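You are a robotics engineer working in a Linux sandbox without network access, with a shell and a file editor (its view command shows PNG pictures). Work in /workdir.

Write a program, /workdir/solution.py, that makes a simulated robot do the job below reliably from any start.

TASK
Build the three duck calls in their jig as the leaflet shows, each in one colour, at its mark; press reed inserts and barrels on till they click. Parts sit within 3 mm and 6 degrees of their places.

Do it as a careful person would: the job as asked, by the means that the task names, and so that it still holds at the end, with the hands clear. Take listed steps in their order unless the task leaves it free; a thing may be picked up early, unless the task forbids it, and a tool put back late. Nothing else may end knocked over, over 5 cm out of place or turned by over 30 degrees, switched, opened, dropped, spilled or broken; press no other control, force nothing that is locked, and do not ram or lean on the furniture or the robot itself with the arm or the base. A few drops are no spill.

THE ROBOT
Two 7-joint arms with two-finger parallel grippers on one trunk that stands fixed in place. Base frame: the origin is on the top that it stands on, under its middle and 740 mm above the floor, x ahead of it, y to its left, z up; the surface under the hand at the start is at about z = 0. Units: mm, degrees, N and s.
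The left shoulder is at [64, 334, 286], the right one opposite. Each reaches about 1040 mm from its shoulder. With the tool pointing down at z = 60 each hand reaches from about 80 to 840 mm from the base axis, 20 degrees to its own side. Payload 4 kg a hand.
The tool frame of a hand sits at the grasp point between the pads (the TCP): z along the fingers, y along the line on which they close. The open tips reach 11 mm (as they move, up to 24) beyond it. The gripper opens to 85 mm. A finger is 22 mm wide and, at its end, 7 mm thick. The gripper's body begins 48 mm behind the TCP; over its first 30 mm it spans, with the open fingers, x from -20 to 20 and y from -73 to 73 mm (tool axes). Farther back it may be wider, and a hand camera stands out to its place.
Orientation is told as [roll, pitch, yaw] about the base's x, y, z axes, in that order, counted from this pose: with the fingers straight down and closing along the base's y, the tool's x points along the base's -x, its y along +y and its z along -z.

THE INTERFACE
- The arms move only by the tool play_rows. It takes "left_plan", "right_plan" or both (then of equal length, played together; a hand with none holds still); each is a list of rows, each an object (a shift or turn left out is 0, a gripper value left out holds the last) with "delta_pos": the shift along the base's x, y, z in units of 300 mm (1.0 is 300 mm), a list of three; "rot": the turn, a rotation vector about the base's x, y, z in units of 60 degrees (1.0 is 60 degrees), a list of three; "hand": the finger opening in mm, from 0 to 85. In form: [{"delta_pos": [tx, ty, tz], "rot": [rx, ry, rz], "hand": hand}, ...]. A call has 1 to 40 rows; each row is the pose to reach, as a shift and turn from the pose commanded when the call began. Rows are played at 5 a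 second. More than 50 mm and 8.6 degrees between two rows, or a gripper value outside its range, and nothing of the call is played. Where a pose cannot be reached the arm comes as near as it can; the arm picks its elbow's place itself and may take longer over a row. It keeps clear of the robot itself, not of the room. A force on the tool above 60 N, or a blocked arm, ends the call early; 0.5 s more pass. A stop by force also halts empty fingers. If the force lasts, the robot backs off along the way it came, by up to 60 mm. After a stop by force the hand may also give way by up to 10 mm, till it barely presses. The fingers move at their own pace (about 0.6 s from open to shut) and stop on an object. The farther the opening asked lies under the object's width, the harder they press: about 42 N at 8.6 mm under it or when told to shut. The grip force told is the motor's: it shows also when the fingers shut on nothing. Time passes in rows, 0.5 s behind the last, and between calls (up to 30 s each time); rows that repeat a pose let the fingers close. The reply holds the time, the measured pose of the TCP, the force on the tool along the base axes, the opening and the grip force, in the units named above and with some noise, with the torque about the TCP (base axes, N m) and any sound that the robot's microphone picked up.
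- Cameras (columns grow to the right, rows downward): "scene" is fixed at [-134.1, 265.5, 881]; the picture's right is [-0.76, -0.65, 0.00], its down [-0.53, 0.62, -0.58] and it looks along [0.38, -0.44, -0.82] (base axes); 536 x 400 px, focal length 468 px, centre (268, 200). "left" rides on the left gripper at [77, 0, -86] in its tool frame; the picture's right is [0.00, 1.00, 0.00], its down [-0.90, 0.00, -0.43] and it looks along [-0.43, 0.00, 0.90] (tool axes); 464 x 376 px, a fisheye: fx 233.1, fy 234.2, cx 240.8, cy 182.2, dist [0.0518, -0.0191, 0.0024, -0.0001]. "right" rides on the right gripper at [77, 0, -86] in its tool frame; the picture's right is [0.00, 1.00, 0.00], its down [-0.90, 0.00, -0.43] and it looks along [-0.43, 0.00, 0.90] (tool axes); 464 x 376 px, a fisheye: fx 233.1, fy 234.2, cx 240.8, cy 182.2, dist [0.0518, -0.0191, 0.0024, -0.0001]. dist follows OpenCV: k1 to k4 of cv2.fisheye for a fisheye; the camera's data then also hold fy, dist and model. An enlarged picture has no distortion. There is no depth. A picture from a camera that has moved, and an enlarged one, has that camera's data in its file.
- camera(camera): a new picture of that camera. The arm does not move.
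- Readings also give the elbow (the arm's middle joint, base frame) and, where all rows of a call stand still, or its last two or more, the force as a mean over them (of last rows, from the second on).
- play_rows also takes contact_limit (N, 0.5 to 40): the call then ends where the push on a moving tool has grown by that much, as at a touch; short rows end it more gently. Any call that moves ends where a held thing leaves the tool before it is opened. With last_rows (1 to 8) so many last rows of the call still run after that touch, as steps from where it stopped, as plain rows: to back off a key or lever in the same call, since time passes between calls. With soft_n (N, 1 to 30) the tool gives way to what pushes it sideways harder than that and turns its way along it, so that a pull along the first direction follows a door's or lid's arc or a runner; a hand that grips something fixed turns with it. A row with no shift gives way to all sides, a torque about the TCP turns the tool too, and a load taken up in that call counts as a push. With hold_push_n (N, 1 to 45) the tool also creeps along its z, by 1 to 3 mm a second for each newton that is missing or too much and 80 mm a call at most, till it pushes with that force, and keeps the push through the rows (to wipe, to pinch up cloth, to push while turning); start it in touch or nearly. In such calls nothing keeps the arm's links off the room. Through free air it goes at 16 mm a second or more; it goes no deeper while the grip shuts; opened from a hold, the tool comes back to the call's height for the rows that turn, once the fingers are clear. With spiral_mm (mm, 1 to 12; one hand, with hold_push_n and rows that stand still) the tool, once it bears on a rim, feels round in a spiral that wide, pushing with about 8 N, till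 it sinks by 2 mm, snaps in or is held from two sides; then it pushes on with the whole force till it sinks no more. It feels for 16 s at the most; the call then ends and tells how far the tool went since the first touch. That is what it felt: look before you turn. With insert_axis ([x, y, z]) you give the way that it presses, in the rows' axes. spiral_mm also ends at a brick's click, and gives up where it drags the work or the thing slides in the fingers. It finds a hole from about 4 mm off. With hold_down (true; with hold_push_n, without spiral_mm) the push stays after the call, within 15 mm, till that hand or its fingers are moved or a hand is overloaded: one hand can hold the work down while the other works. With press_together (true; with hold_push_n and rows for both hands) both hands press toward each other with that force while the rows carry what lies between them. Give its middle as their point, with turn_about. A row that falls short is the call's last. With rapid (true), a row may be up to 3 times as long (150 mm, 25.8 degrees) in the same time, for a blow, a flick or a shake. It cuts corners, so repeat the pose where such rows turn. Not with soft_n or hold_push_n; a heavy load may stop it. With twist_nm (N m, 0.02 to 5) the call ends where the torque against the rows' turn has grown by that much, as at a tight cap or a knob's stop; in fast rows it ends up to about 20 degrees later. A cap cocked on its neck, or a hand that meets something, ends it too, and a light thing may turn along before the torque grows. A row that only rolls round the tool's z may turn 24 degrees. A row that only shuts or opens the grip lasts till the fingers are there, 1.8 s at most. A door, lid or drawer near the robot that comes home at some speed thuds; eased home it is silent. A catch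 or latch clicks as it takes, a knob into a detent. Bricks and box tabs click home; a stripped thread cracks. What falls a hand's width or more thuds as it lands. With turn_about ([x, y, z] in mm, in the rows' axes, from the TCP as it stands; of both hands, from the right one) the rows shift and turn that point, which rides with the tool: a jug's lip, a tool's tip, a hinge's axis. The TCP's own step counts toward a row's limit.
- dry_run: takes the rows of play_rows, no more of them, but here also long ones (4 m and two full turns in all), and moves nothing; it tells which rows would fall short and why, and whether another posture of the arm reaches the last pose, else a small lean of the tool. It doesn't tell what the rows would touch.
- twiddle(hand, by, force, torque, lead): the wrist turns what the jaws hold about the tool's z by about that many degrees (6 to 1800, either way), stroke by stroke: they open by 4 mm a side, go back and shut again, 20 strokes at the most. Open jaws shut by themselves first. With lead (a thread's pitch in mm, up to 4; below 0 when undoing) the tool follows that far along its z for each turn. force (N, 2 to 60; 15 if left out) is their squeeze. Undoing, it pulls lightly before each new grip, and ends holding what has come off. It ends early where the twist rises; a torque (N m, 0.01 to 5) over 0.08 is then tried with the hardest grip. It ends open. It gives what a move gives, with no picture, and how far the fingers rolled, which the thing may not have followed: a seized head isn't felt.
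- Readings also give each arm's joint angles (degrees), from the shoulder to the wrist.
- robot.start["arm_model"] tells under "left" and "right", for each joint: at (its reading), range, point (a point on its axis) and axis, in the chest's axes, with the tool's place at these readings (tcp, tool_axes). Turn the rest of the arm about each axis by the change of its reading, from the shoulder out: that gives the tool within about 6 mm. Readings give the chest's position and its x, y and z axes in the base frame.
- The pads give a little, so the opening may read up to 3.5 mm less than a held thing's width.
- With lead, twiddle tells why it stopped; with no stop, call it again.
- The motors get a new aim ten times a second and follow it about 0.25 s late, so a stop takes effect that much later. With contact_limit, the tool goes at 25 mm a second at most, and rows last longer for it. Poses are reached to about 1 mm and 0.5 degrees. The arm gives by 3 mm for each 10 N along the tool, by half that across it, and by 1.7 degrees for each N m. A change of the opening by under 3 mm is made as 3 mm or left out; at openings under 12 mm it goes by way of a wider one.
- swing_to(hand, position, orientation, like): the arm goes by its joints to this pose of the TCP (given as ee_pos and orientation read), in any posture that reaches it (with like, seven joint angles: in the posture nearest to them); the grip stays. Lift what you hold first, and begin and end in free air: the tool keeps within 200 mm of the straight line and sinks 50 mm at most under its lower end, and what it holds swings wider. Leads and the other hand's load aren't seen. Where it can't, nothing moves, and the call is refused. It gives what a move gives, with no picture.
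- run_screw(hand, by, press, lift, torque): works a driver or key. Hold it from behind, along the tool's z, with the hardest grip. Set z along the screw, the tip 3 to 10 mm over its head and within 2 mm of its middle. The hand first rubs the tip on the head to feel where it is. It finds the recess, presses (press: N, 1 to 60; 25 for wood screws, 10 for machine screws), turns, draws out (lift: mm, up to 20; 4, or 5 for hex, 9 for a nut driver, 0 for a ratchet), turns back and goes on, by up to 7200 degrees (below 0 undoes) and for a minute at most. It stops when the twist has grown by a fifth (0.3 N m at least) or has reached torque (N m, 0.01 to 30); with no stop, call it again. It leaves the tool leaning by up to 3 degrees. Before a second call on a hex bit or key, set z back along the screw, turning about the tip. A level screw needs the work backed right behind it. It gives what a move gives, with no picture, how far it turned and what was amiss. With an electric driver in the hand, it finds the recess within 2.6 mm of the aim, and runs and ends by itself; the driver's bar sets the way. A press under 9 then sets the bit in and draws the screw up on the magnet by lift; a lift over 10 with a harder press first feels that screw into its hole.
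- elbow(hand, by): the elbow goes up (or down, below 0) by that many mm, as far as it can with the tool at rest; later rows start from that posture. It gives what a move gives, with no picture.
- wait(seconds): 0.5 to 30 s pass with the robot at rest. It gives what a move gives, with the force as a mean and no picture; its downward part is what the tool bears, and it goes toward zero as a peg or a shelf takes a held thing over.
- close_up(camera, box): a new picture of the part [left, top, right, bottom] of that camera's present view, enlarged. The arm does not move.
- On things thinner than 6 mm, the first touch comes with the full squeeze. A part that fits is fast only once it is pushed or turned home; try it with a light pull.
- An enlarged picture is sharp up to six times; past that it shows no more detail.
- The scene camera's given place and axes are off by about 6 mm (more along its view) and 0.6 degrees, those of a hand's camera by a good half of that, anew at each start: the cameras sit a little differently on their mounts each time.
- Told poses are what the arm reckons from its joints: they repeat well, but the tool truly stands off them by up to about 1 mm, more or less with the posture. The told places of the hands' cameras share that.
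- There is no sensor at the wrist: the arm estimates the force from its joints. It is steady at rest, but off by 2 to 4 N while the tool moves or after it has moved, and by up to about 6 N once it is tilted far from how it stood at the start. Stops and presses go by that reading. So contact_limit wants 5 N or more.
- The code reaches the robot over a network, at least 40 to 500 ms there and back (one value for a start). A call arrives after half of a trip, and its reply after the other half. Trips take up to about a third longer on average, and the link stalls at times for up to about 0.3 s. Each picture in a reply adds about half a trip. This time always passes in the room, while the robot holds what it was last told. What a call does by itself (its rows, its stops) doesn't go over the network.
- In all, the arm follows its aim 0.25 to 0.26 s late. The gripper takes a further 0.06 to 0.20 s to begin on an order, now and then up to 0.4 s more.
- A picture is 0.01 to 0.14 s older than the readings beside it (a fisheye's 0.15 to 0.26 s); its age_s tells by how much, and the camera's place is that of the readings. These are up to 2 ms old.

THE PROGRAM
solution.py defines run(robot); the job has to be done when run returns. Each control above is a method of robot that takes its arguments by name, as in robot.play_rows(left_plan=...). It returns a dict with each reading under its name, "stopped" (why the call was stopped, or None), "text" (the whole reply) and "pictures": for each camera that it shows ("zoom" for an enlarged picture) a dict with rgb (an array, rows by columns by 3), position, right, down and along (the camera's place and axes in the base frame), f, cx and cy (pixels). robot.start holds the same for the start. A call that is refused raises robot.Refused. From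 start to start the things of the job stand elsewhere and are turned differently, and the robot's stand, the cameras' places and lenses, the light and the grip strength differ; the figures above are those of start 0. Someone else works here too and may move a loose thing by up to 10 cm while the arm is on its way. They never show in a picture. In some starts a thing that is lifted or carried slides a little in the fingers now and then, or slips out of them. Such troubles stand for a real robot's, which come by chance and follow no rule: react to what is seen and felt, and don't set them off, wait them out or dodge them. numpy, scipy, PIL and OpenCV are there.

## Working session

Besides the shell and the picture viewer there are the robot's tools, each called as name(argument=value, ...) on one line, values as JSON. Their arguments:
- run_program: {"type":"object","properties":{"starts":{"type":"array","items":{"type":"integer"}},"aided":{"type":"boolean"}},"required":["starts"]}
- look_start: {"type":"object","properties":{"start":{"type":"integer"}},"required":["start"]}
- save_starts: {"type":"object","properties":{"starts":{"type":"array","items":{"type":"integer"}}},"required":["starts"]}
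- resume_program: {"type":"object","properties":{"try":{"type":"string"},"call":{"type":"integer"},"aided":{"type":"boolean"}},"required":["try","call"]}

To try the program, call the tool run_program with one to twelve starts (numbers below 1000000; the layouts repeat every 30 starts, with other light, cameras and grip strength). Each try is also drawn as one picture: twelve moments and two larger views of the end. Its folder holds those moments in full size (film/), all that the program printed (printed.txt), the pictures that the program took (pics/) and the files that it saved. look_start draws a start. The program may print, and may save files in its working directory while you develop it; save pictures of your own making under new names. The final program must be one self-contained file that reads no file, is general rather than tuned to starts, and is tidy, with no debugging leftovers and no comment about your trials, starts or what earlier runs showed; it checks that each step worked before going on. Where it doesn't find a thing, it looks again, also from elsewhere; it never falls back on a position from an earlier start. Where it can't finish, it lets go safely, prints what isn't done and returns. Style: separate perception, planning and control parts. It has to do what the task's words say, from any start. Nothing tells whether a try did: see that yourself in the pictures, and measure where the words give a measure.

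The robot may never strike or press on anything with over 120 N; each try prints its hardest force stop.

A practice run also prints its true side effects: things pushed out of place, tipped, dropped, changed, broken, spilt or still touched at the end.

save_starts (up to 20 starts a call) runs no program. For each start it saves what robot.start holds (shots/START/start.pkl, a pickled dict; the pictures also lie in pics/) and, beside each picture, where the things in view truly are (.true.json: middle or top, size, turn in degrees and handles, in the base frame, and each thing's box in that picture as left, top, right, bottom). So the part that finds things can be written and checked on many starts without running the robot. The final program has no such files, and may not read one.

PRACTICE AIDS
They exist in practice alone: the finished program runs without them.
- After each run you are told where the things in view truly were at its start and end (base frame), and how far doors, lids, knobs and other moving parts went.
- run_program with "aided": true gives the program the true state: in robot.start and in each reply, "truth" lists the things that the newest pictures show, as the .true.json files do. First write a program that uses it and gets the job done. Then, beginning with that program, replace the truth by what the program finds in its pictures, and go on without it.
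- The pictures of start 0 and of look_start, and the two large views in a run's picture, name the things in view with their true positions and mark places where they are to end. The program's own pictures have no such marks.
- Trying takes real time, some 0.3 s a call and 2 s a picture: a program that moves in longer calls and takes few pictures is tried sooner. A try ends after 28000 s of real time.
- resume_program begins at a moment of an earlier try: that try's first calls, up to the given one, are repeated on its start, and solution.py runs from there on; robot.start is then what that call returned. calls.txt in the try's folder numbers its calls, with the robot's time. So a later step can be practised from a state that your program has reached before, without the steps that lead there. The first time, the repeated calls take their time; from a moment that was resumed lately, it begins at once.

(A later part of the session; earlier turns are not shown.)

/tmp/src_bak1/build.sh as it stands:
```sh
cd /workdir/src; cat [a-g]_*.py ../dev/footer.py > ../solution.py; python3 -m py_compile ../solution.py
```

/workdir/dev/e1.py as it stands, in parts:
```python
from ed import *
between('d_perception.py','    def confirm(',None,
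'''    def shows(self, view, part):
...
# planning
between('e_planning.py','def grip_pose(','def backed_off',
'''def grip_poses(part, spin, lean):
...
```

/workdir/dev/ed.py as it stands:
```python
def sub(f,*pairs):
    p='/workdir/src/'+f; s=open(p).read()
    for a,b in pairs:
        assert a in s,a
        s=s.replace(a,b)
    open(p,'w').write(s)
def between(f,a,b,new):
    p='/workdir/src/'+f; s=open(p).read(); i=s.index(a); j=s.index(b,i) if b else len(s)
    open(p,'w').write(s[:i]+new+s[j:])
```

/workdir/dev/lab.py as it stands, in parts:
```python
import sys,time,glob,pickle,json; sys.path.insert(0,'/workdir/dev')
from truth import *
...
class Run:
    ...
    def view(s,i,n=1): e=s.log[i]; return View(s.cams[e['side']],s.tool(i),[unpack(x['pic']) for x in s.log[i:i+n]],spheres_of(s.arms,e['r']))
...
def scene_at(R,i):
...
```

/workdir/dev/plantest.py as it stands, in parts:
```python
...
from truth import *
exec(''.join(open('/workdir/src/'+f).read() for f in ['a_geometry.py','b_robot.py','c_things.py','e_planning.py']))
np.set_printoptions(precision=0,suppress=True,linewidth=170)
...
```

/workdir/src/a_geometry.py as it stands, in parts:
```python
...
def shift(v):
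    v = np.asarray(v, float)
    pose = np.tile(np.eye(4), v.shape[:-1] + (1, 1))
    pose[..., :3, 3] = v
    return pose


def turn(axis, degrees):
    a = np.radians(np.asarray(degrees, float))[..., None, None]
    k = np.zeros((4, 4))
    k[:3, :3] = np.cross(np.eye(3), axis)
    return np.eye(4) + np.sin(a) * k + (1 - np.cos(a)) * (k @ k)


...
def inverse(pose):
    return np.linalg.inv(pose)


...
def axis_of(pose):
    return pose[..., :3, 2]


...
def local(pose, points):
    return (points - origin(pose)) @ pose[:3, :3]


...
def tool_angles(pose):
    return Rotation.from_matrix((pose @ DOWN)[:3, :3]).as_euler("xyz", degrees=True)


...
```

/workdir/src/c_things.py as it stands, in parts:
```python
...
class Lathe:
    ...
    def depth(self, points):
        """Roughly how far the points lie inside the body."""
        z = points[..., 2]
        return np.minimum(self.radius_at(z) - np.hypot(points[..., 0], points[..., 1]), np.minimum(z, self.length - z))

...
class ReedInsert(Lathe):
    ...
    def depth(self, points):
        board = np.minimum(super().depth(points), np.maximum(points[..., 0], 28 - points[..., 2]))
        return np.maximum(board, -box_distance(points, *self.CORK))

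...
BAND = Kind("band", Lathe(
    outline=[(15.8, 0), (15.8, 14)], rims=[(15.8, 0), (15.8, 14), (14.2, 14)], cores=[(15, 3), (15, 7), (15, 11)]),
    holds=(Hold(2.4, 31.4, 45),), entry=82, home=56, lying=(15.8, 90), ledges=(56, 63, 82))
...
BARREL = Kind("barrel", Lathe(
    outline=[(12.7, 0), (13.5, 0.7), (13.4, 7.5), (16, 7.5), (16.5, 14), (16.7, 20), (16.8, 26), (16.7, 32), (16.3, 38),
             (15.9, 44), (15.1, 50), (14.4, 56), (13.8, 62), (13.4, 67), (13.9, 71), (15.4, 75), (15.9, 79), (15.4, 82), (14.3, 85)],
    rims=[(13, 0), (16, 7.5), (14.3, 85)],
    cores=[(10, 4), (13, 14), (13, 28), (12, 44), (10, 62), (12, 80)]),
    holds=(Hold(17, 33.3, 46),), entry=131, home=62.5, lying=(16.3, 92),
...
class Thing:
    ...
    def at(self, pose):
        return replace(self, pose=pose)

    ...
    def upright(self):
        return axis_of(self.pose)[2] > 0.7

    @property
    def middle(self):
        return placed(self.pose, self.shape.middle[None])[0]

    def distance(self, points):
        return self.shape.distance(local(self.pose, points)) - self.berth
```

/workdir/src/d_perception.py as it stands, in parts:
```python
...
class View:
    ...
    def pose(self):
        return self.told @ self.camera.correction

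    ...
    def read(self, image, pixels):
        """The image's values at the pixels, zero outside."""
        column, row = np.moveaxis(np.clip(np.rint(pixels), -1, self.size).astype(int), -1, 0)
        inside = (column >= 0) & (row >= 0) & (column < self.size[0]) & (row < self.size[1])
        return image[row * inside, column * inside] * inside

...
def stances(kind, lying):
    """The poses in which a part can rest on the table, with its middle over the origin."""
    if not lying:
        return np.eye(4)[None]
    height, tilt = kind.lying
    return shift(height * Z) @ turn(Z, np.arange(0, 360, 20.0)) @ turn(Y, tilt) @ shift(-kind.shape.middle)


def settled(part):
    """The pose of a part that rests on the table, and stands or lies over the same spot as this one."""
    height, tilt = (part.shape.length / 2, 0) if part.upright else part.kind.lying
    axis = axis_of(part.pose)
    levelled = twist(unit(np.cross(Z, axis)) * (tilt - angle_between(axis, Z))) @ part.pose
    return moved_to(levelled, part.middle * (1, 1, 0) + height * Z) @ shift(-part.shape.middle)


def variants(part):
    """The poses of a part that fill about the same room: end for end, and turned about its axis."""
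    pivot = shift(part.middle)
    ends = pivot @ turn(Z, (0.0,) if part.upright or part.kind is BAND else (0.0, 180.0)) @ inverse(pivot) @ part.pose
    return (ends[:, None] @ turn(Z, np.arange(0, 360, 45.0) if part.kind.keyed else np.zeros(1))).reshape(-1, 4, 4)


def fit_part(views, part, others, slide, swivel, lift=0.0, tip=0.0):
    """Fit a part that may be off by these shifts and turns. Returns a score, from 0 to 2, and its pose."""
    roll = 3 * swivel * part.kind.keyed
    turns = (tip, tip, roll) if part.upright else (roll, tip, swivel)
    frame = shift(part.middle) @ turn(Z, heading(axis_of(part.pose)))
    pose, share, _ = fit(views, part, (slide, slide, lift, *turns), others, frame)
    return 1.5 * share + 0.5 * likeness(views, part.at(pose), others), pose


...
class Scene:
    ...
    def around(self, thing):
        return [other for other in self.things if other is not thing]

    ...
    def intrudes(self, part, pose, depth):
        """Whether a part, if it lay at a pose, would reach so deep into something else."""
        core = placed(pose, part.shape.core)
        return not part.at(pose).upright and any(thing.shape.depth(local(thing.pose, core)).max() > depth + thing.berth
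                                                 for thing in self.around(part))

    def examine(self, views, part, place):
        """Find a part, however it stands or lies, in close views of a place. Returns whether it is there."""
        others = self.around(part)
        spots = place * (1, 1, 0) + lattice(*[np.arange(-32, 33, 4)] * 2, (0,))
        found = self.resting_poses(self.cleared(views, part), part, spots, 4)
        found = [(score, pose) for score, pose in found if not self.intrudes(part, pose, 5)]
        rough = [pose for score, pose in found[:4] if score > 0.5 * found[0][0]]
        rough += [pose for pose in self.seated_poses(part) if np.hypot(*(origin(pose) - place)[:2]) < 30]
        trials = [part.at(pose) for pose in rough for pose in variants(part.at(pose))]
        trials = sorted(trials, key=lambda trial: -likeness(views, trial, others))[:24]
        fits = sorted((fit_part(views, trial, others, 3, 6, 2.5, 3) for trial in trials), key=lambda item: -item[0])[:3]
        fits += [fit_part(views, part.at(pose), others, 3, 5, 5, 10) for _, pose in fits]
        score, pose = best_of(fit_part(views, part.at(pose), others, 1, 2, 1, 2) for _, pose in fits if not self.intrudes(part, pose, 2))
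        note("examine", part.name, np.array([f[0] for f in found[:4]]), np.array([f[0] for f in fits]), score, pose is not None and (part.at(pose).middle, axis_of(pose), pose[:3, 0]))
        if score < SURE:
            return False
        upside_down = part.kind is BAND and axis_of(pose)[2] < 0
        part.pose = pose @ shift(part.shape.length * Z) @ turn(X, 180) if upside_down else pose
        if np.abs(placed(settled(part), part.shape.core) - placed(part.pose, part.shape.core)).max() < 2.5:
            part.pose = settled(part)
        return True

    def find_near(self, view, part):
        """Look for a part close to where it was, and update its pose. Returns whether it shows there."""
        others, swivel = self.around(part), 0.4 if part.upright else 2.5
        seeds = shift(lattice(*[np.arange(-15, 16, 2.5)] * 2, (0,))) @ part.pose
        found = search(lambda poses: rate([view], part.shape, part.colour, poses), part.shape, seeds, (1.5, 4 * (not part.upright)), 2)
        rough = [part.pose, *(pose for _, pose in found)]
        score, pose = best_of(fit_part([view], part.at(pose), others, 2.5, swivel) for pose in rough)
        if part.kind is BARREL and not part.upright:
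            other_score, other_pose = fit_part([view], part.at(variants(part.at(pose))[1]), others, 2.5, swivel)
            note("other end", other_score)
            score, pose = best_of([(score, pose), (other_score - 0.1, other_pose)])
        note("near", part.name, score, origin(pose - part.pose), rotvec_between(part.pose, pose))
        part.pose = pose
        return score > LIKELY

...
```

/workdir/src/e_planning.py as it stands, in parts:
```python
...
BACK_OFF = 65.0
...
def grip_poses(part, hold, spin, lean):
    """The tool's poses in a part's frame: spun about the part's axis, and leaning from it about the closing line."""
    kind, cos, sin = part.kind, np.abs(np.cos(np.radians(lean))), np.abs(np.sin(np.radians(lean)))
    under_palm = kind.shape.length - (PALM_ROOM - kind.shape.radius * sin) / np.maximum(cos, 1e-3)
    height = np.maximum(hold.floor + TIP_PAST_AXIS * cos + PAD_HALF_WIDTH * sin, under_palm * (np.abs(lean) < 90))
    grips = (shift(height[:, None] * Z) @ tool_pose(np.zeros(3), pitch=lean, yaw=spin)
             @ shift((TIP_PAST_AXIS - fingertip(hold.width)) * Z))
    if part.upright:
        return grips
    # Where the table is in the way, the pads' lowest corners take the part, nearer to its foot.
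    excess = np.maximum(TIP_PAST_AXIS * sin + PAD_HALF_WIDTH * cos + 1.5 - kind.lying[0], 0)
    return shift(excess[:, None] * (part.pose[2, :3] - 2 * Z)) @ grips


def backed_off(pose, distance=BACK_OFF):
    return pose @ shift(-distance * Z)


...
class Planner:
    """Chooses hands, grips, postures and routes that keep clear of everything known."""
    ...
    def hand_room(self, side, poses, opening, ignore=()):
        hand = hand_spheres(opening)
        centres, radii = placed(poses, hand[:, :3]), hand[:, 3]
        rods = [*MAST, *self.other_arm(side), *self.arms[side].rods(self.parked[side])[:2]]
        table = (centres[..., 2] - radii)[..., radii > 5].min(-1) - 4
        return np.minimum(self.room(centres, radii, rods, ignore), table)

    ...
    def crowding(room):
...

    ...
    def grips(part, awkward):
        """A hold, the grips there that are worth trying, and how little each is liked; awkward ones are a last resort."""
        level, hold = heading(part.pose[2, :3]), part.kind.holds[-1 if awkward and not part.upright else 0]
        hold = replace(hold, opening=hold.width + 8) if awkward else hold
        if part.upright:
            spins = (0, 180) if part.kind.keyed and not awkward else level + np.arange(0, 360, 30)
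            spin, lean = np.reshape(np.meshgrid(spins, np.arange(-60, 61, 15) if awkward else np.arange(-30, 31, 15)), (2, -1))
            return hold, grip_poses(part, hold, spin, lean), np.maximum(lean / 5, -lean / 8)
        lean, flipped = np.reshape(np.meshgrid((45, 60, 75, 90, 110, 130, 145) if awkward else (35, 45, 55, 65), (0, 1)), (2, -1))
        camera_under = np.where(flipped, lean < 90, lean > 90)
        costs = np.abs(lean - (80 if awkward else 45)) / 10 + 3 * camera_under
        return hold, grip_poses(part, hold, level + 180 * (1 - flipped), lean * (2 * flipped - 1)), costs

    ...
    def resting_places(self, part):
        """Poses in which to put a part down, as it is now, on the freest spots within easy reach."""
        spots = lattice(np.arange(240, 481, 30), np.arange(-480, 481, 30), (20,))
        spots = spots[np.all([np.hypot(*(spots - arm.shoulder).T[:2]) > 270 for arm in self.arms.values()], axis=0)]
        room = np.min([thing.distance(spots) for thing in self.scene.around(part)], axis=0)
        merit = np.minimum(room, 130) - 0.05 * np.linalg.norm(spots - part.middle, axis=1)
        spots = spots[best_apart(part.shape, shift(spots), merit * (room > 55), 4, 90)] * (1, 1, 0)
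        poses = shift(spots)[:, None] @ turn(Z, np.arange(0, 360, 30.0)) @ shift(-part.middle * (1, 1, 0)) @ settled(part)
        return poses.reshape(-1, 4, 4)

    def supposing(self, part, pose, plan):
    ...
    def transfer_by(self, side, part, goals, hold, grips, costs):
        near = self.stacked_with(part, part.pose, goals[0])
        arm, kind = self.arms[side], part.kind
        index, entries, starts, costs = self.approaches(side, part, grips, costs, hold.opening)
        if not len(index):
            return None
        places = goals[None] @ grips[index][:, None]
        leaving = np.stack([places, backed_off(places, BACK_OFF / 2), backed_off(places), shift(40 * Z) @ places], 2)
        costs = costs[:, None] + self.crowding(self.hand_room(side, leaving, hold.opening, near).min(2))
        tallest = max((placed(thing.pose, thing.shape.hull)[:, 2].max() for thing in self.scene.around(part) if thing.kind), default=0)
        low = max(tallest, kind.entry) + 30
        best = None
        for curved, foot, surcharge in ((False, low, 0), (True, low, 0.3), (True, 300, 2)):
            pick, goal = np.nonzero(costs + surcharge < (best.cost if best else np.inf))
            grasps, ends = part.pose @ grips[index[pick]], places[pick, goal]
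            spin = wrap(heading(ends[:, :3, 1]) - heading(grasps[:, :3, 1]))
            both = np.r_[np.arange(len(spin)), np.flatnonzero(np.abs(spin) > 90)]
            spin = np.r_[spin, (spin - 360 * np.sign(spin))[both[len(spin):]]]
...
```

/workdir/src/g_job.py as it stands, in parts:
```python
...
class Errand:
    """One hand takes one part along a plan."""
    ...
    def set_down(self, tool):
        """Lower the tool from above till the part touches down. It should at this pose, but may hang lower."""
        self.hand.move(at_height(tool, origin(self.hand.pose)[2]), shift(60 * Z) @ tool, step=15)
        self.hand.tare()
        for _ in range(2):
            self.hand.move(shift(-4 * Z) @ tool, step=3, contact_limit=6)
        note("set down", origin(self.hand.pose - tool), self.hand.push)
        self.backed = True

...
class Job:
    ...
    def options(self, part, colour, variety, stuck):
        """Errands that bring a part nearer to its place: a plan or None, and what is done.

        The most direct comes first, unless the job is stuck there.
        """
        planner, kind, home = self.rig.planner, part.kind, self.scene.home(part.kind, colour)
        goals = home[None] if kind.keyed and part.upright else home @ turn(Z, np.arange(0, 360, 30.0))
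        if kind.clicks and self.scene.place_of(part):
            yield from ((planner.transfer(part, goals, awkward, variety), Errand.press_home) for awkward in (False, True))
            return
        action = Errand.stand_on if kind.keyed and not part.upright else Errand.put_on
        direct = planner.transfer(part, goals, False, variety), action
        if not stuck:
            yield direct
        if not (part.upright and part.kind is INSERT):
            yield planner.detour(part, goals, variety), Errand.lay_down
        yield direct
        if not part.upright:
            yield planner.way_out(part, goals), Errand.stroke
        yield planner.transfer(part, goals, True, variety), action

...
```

View /workdir/view/a.png

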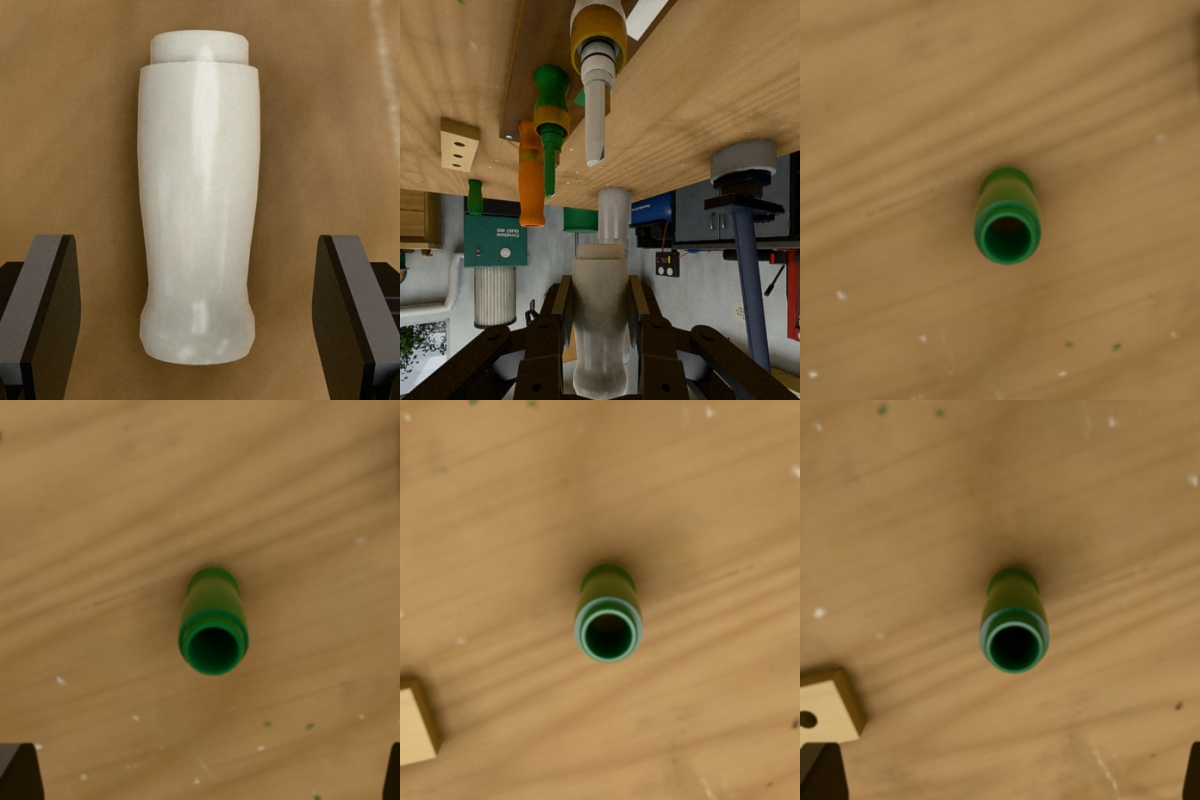

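```bash
cd /workdir; cat > /tmp/e.py <<'EOF'
import sys; sys.path.insert(0,'/workdir/dev')
from ed import *
sub('c_things.py',('''        return axis_of(self.pose)[2] > 0.7
''','''        return axis_of(self.pose)[2] > 0.7

    @property
    def upside_down(self):
        return axis_of(self.pose)[2] < -0.7

    @property
    def lying(self):
        return not (self.upright or self.upside_down)
'''))
sub('d_perception.py',
('''    height, tilt = (part.shape.length / 2, 0) if part.upright else part.kind.lying
''','''    height, tilt = part.kind.lying if part.lying else (part.shape.length / 2, 180 * part.upside_down)
'''),
('''    pivot = shift(part.middle)
    ends = pivot @ turn(Z, (0.0,) if part.upright or part.kind is BAND else (0.0, 180.0)) @ inverse(pivot) @ part.pose
''','''    pivot, either_way = shift(part.middle), part.kind is BARREL or part.lying and part.kind is not BAND
    ends = pivot @ turn(Z if part.lying else X, (0.0, 180.0) if either_way else (0.0,)) @ inverse(pivot) @ part.pose
'''),
('''    turns = (tip, tip, roll) if part.upright else (roll, tip, swivel)
''','''    turns = (roll, tip, swivel) if part.lying else (tip, tip, roll)
'''),
('''        return not part.at(pose).upright and any(thing.shape.depth(local(thing.pose, core)).max() > depth + thing.berth
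                                                 for thing in self.around(part))
''','''        return part.at(pose).lying and any(thing.shape.depth(local(thing.pose, core)).max() > depth + thing.berth
                                           for thing in self.around(part))
'''),
('''        upside_down = part.kind is BAND and axis_of(pose)[2] < 0
        part.pose = pose @ shift(part.shape.length * Z) @ turn(X, 180) if upside_down else pose
''','''        turned_over = part.kind is BAND and axis_of(pose)[2] < 0
        part.pose = pose @ shift(part.shape.length * Z) @ turn(X, 180) if turned_over else pose
'''),
('''self.around(part), 0.4 if part.upright else 2.5''','''self.around(part), 2.5 if part.lying else 0.4'''),
('''(1.5, 4 * (not part.upright)), 2)''','''(1.5, 4 * part.lying), 2)'''),
('''        if part.kind is BARREL and not part.upright:
''','''        if part.kind is BARREL and part.lying:
'''))
sub('e_planning.py',
('''    if part.upright:
        return grips
''','''    if not part.lying:
        return grips
'''),
('''            return hold, grip_poses(part, hold, spin, lean), np.maximum(lean / 5, -lean / 8)
''','''            return hold, grip_poses(part, hold, spin, lean), np.maximum(lean / 5, -lean / 8)
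        if part.upside_down:
            spin, lean = np.reshape(np.meshgrid(np.arange(0, 360, 30), (-145, -130, -115, 115, 130, 145)), (2, -1))
            return hold, grip_poses(part, hold, spin, lean), np.abs(np.abs(lean) - 135) / 10
'''),
('''        """Poses in which to put a part down, as it is now, on the freest spots within easy reach."""''',
 '''        """Poses in which to put a part down on the freest spots within easy reach: as it is, or on its side if upside down."""'''),
('''        poses = shift(spots)[:, None] @ turn(Z, np.arange(0, 360, 30.0)) @ shift(-part.middle * (1, 1, 0)) @ settled(part)
        return poses.reshape(-1, 4, 4)
''','''        spins = turn(Z, np.arange(0, 360, 30.0))
        stance = stances(part.kind, True)[0] @ spins if part.upside_down else shift(-part.middle * (1, 1, 0)) @ settled(part)
        return (shift(spots)[:, None, None] @ spins[:, None] @ stance).reshape(-1, 4, 4)
'''),
('''        leaving = np.stack([places, backed_off(places, BACK_OFF / 2), backed_off(places), shift(40 * Z) @ places], 2)
        costs = costs[:, None] + self.crowding(self.hand_room(side, leaving, hold.opening, near).min(2))
''','''        level = np.abs(places[..., 2, 1]) < 0.2
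        leaving = np.stack([places, backed_off(places, BACK_OFF / 2), backed_off(places), shift(40 * Z) @ places], 2)
        costs = np.where(level, costs[:, None], np.inf)
        costs[level] += self.crowding(self.hand_room(side, leaving[level], hold.opening, near).min(1))
'''))
sub('g_job.py',
('''        if not part.upright:
            yield planner.way_out''','''        if part.lying:
            yield planner.way_out'''),
('shift(60 * Z) @ tool, step=15)','shift(80 * Z) @ tool, step=15)'))
EOF
python3 /tmp/e.py; grep -n "upright" src/*.py | cut -c1-170; cat > /tmp/a.py <<'EOF'
exec(open('/workdir/dev/lab.py').read())
R=Run('036_start75'); S=scene_at(R,161); J=Job.__new__(Job); J.scene=S
class rig: planner=Planner(R.arms,S)
J.rig=rig; p=[p for p in S.parts if p.name=='green barrel'][0]
for i in (161,217,284):
    p.pose=None; print(S.examine([R.view(k) for k in range(i,i+4)],p,np.array([423,417,42.])))
for _ in range(6):
    t0=time.time(); plan,act=next((o for o in J.options(p,'green',0,False) if o[0]),(None,None))
    if plan is None: print('none'); break
    print(act.__name__,plan.side,plan.cost,tool_angles(p.pose@plan.grip),tool_angles(plan.goal@plan.grip),p.at(plan.goal).middle,time.time()-t0); p.pose=plan.goal
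    if act is Errand.put_on: break
EOF
python3 /tmp/a.py; awk '$2>2622 && $2<2632' runs/036_start75/calls.txt
```

```text
src/c_things.py:217:    lying: tuple         # on its side: the height of its middle, and its axis' angle from upright
src/c_things.py:276:    def upright(self):
src/c_things.py:285:        return not (self.upright or self.upside_down)
src/d_perception.py:342:    """The pose of an upright part between the fingers, or None if it has swung round in them.
src/d_perception.py:356:    found, upright = [], 0.0
src/d_perception.py:361:        upright = max(upright, share)
src/d_perception.py:366:    note("swing", upright, share, angle_between(axis_of(pose), Z))
src/d_perception.py:367:    swung = share > upright + 0.1 and angle_between(axis_of(pose), Z) > 12
src/d_perception.py:368:    return None if swung or upright < 0.24 else best_of(found)[1]
src/d_perception.py:522:        return colour if part.upright and colour in self.open_calls(part) else None
src/d_perception.py:601:        upright = axis_of(seeds)[:, 2] > 0.7
src/d_perception.py:602:        found = [item for group in (seeds[upright], seeds[~upright])
src/e_planning.py:149:        level, hold = heading(part.pose[2, :3]), part.kind.holds[-1 if awkward and not part.upright else 0]
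src/e_planning.py:151:        if part.upright:
src/e_planning.py:165:        return [part, *(thing for thing in self.scene.things if thing.kind and thing.upright and any(
src/g_job.py:422:        goals = home[None] if kind.keyed and part.upright else home @ turn(Z, np.arange(0, 360, 30.0))
src/g_job.py:426:        action = Errand.stand_on if kind.keyed and not part.upright else Errand.put_on
src/g_job.py:430:        if not (part.upright and part.kind is INSERT):
examine green barrel [0.82 0.51 0.5  0.39] [0.94 0.76 0.64 0.92 0.76 0.9 ] 0.92 (array([424.48, 418.9 ,  41.1 ]), array([ 0.06, -0.  , -1.  ]), array([ 0.98, -0.18,  0.06]))
True
examine green barrel [0.81 0.51 0.5  0.39] [0.98 0.78 0.6  0.98 0.79 0.81] 0.99 (array([422.36, 419.24,  40.27]), array([ 0., -0., -1.]), array([ 1.  , -0.08,  0.  ]))
True
examine green barrel [0.82 0.51 0.49 0.4 ] [0.91 0.81 0.63 0.91 0.81 0.87] 0.91 (array([422.47, 419.02,  40.7 ]), array([ 0., -0., -1.]), array([ 1.  , -0.09,  0.  ]))
True
lay_down left 1.6287497938126334 [  0.   -50.    84.57] [ 0. 38. 90.] [ 330.  -300.    16.3] 13.972355365753174
put_on right 4.205450942814091 [ -0.  47. -90.] [  0.   -45.    -0.06] [357.52 -14.53 105.  ] 0.2654454708099365
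1354 2623.0 s play_rows
1355 2625.0 s play_rows
1356 2627.2 s play_rows
1357 2629.1 s swing_to
1358 2631.5 s play_rows
```

```bash
cd /workdir; wc -l src/*.py; cat src/build.sh; cat dev/footer.py
```

```text
   133 src/a_geometry.py
   140 src/b_robot.py
   292 src/c_things.py
   691 src/d_perception.py
   300 src/e_planning.py
   114 src/f_hand.py
   508 src/g_job.py
  2178 total
cd /workdir/src; cat [a-g]_*.py ../dev/footer.py > ../solution.py; echo "$1" >> ../solution.py; python3 -m py_compile ../solution.py; python3 -m pyflakes ../solution.py 2>/dev/null | head


import pickle, traceback, time
np.set_printoptions(precision=2, suppress=True, linewidth=200)
LOG = []; NOTES = open('notes.txt', 'w'); DROP = 0.0; DROP_KINDS = ('bell', 'band', 'insert', 'barrel')
def note(*a): print(*[round(float(v), 2) if isinstance(v, (float, np.floating)) else v for v in a], file=NOTES, flush=True)
_look, _run, _carry, _sight = Rig.look, run, Errand.carry, Errand.sight
def zoom(self, box):
    r = self.link.call("close_up", camera=self.side, box=[int(v) for v in box]); p = r["pictures"]["zoom"]
    q = dict(p); q['rgb'] = cv2.imencode('.png', p['rgb'])[1]
    LOG.append(dict(side=self.side, pic=q, truth=r.get('truth'), r={k: v for k, v in self.link.readings.items() if k not in ('pictures', 'text', 'truth')}, tag='tile')); return p
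def look(self, hand, points, tag=''):
    v = _look(self, hand, points, tag); S = self.planner.scene
    LOG[-1].update(tag=tag, table=v.camera.table, corr=v.camera.correction, things=[(t.name, t.pose.copy()) for t in S.things], calls={c: [S.parts.index(p) for p in k] for c, k in S.calls.items()},
                   parts=[(None if p.pose is None else p.pose.copy(), p.pressed) for p in S.parts], sockets=S.sockets)
    if tag in ('pick', 'hover', 'done') or LOG[-2]['tag'] != tag: note('pic', len(LOG) - 1, tag, 't', self.link.readings['clock'])
    return v
Hand.zoom, Rig.look = zoom, look
DROPPED = set()
def drop(e, poses, mode):
    e.hand.move(*poses, step=28, rest=0, opening=e.plan.hold.width + 7); e.hand.set_fingers(e.plan.hold.width + 7); e.hand.set_fingers(0)
    note('DROP', mode, origin(e.pose)); raise Trouble('dropped on purpose')
def carry(e):
    key = id(e.part); e.mode = None
    if key not in DROPPED and e.kind.name in DROP_KINDS and RANDOM.random() < DROP:
        DROPPED.add(key); e.mode = RANDOM.choice(['lift', 'route', 'route', 'route', 'hover'])
    if e.mode in ('lift', 'route'):
        hand, route = e.hand, e.plan.route; hand.go(shift(25 * Z) @ hand.pose, step=10, rest=0)
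        if e.mode == 'lift': drop(e, [shift(20 * Z) @ hand.pose], 'lift')
        k = RANDOM.integers(0, 12); hand.go(at_height(hand.pose, origin(route[0])[2]), *route[1:k + 1], step=28, rest=0); drop(e, route[k + 1:k + 3], f'route{k}')
    _carry(e)
def sight(e):
    if getattr(e, 'mode', None) == 'hover':
        e.hand.go(e.tool_for(at_height(e.plan.goal, e.kind.entry + RANDOM.uniform(10, HOVER))), step=15, rest=0); drop(e, [e.hand.pose], 'hover')
    return _sight(e)
Errand.carry, Errand.sight = carry, sight
def run(robot):
    global RANDOM
    RANDOM = np.random.default_rng(int(robot.start['pictures']['left']['rgb'].sum()))
    try: _run(robot)
    except Exception: note(traceback.format_exc()); print(traceback.format_exc()[-200:])
    pickle.dump((dict(robot.start), LOG), open('log.pkl', 'wb'))
```

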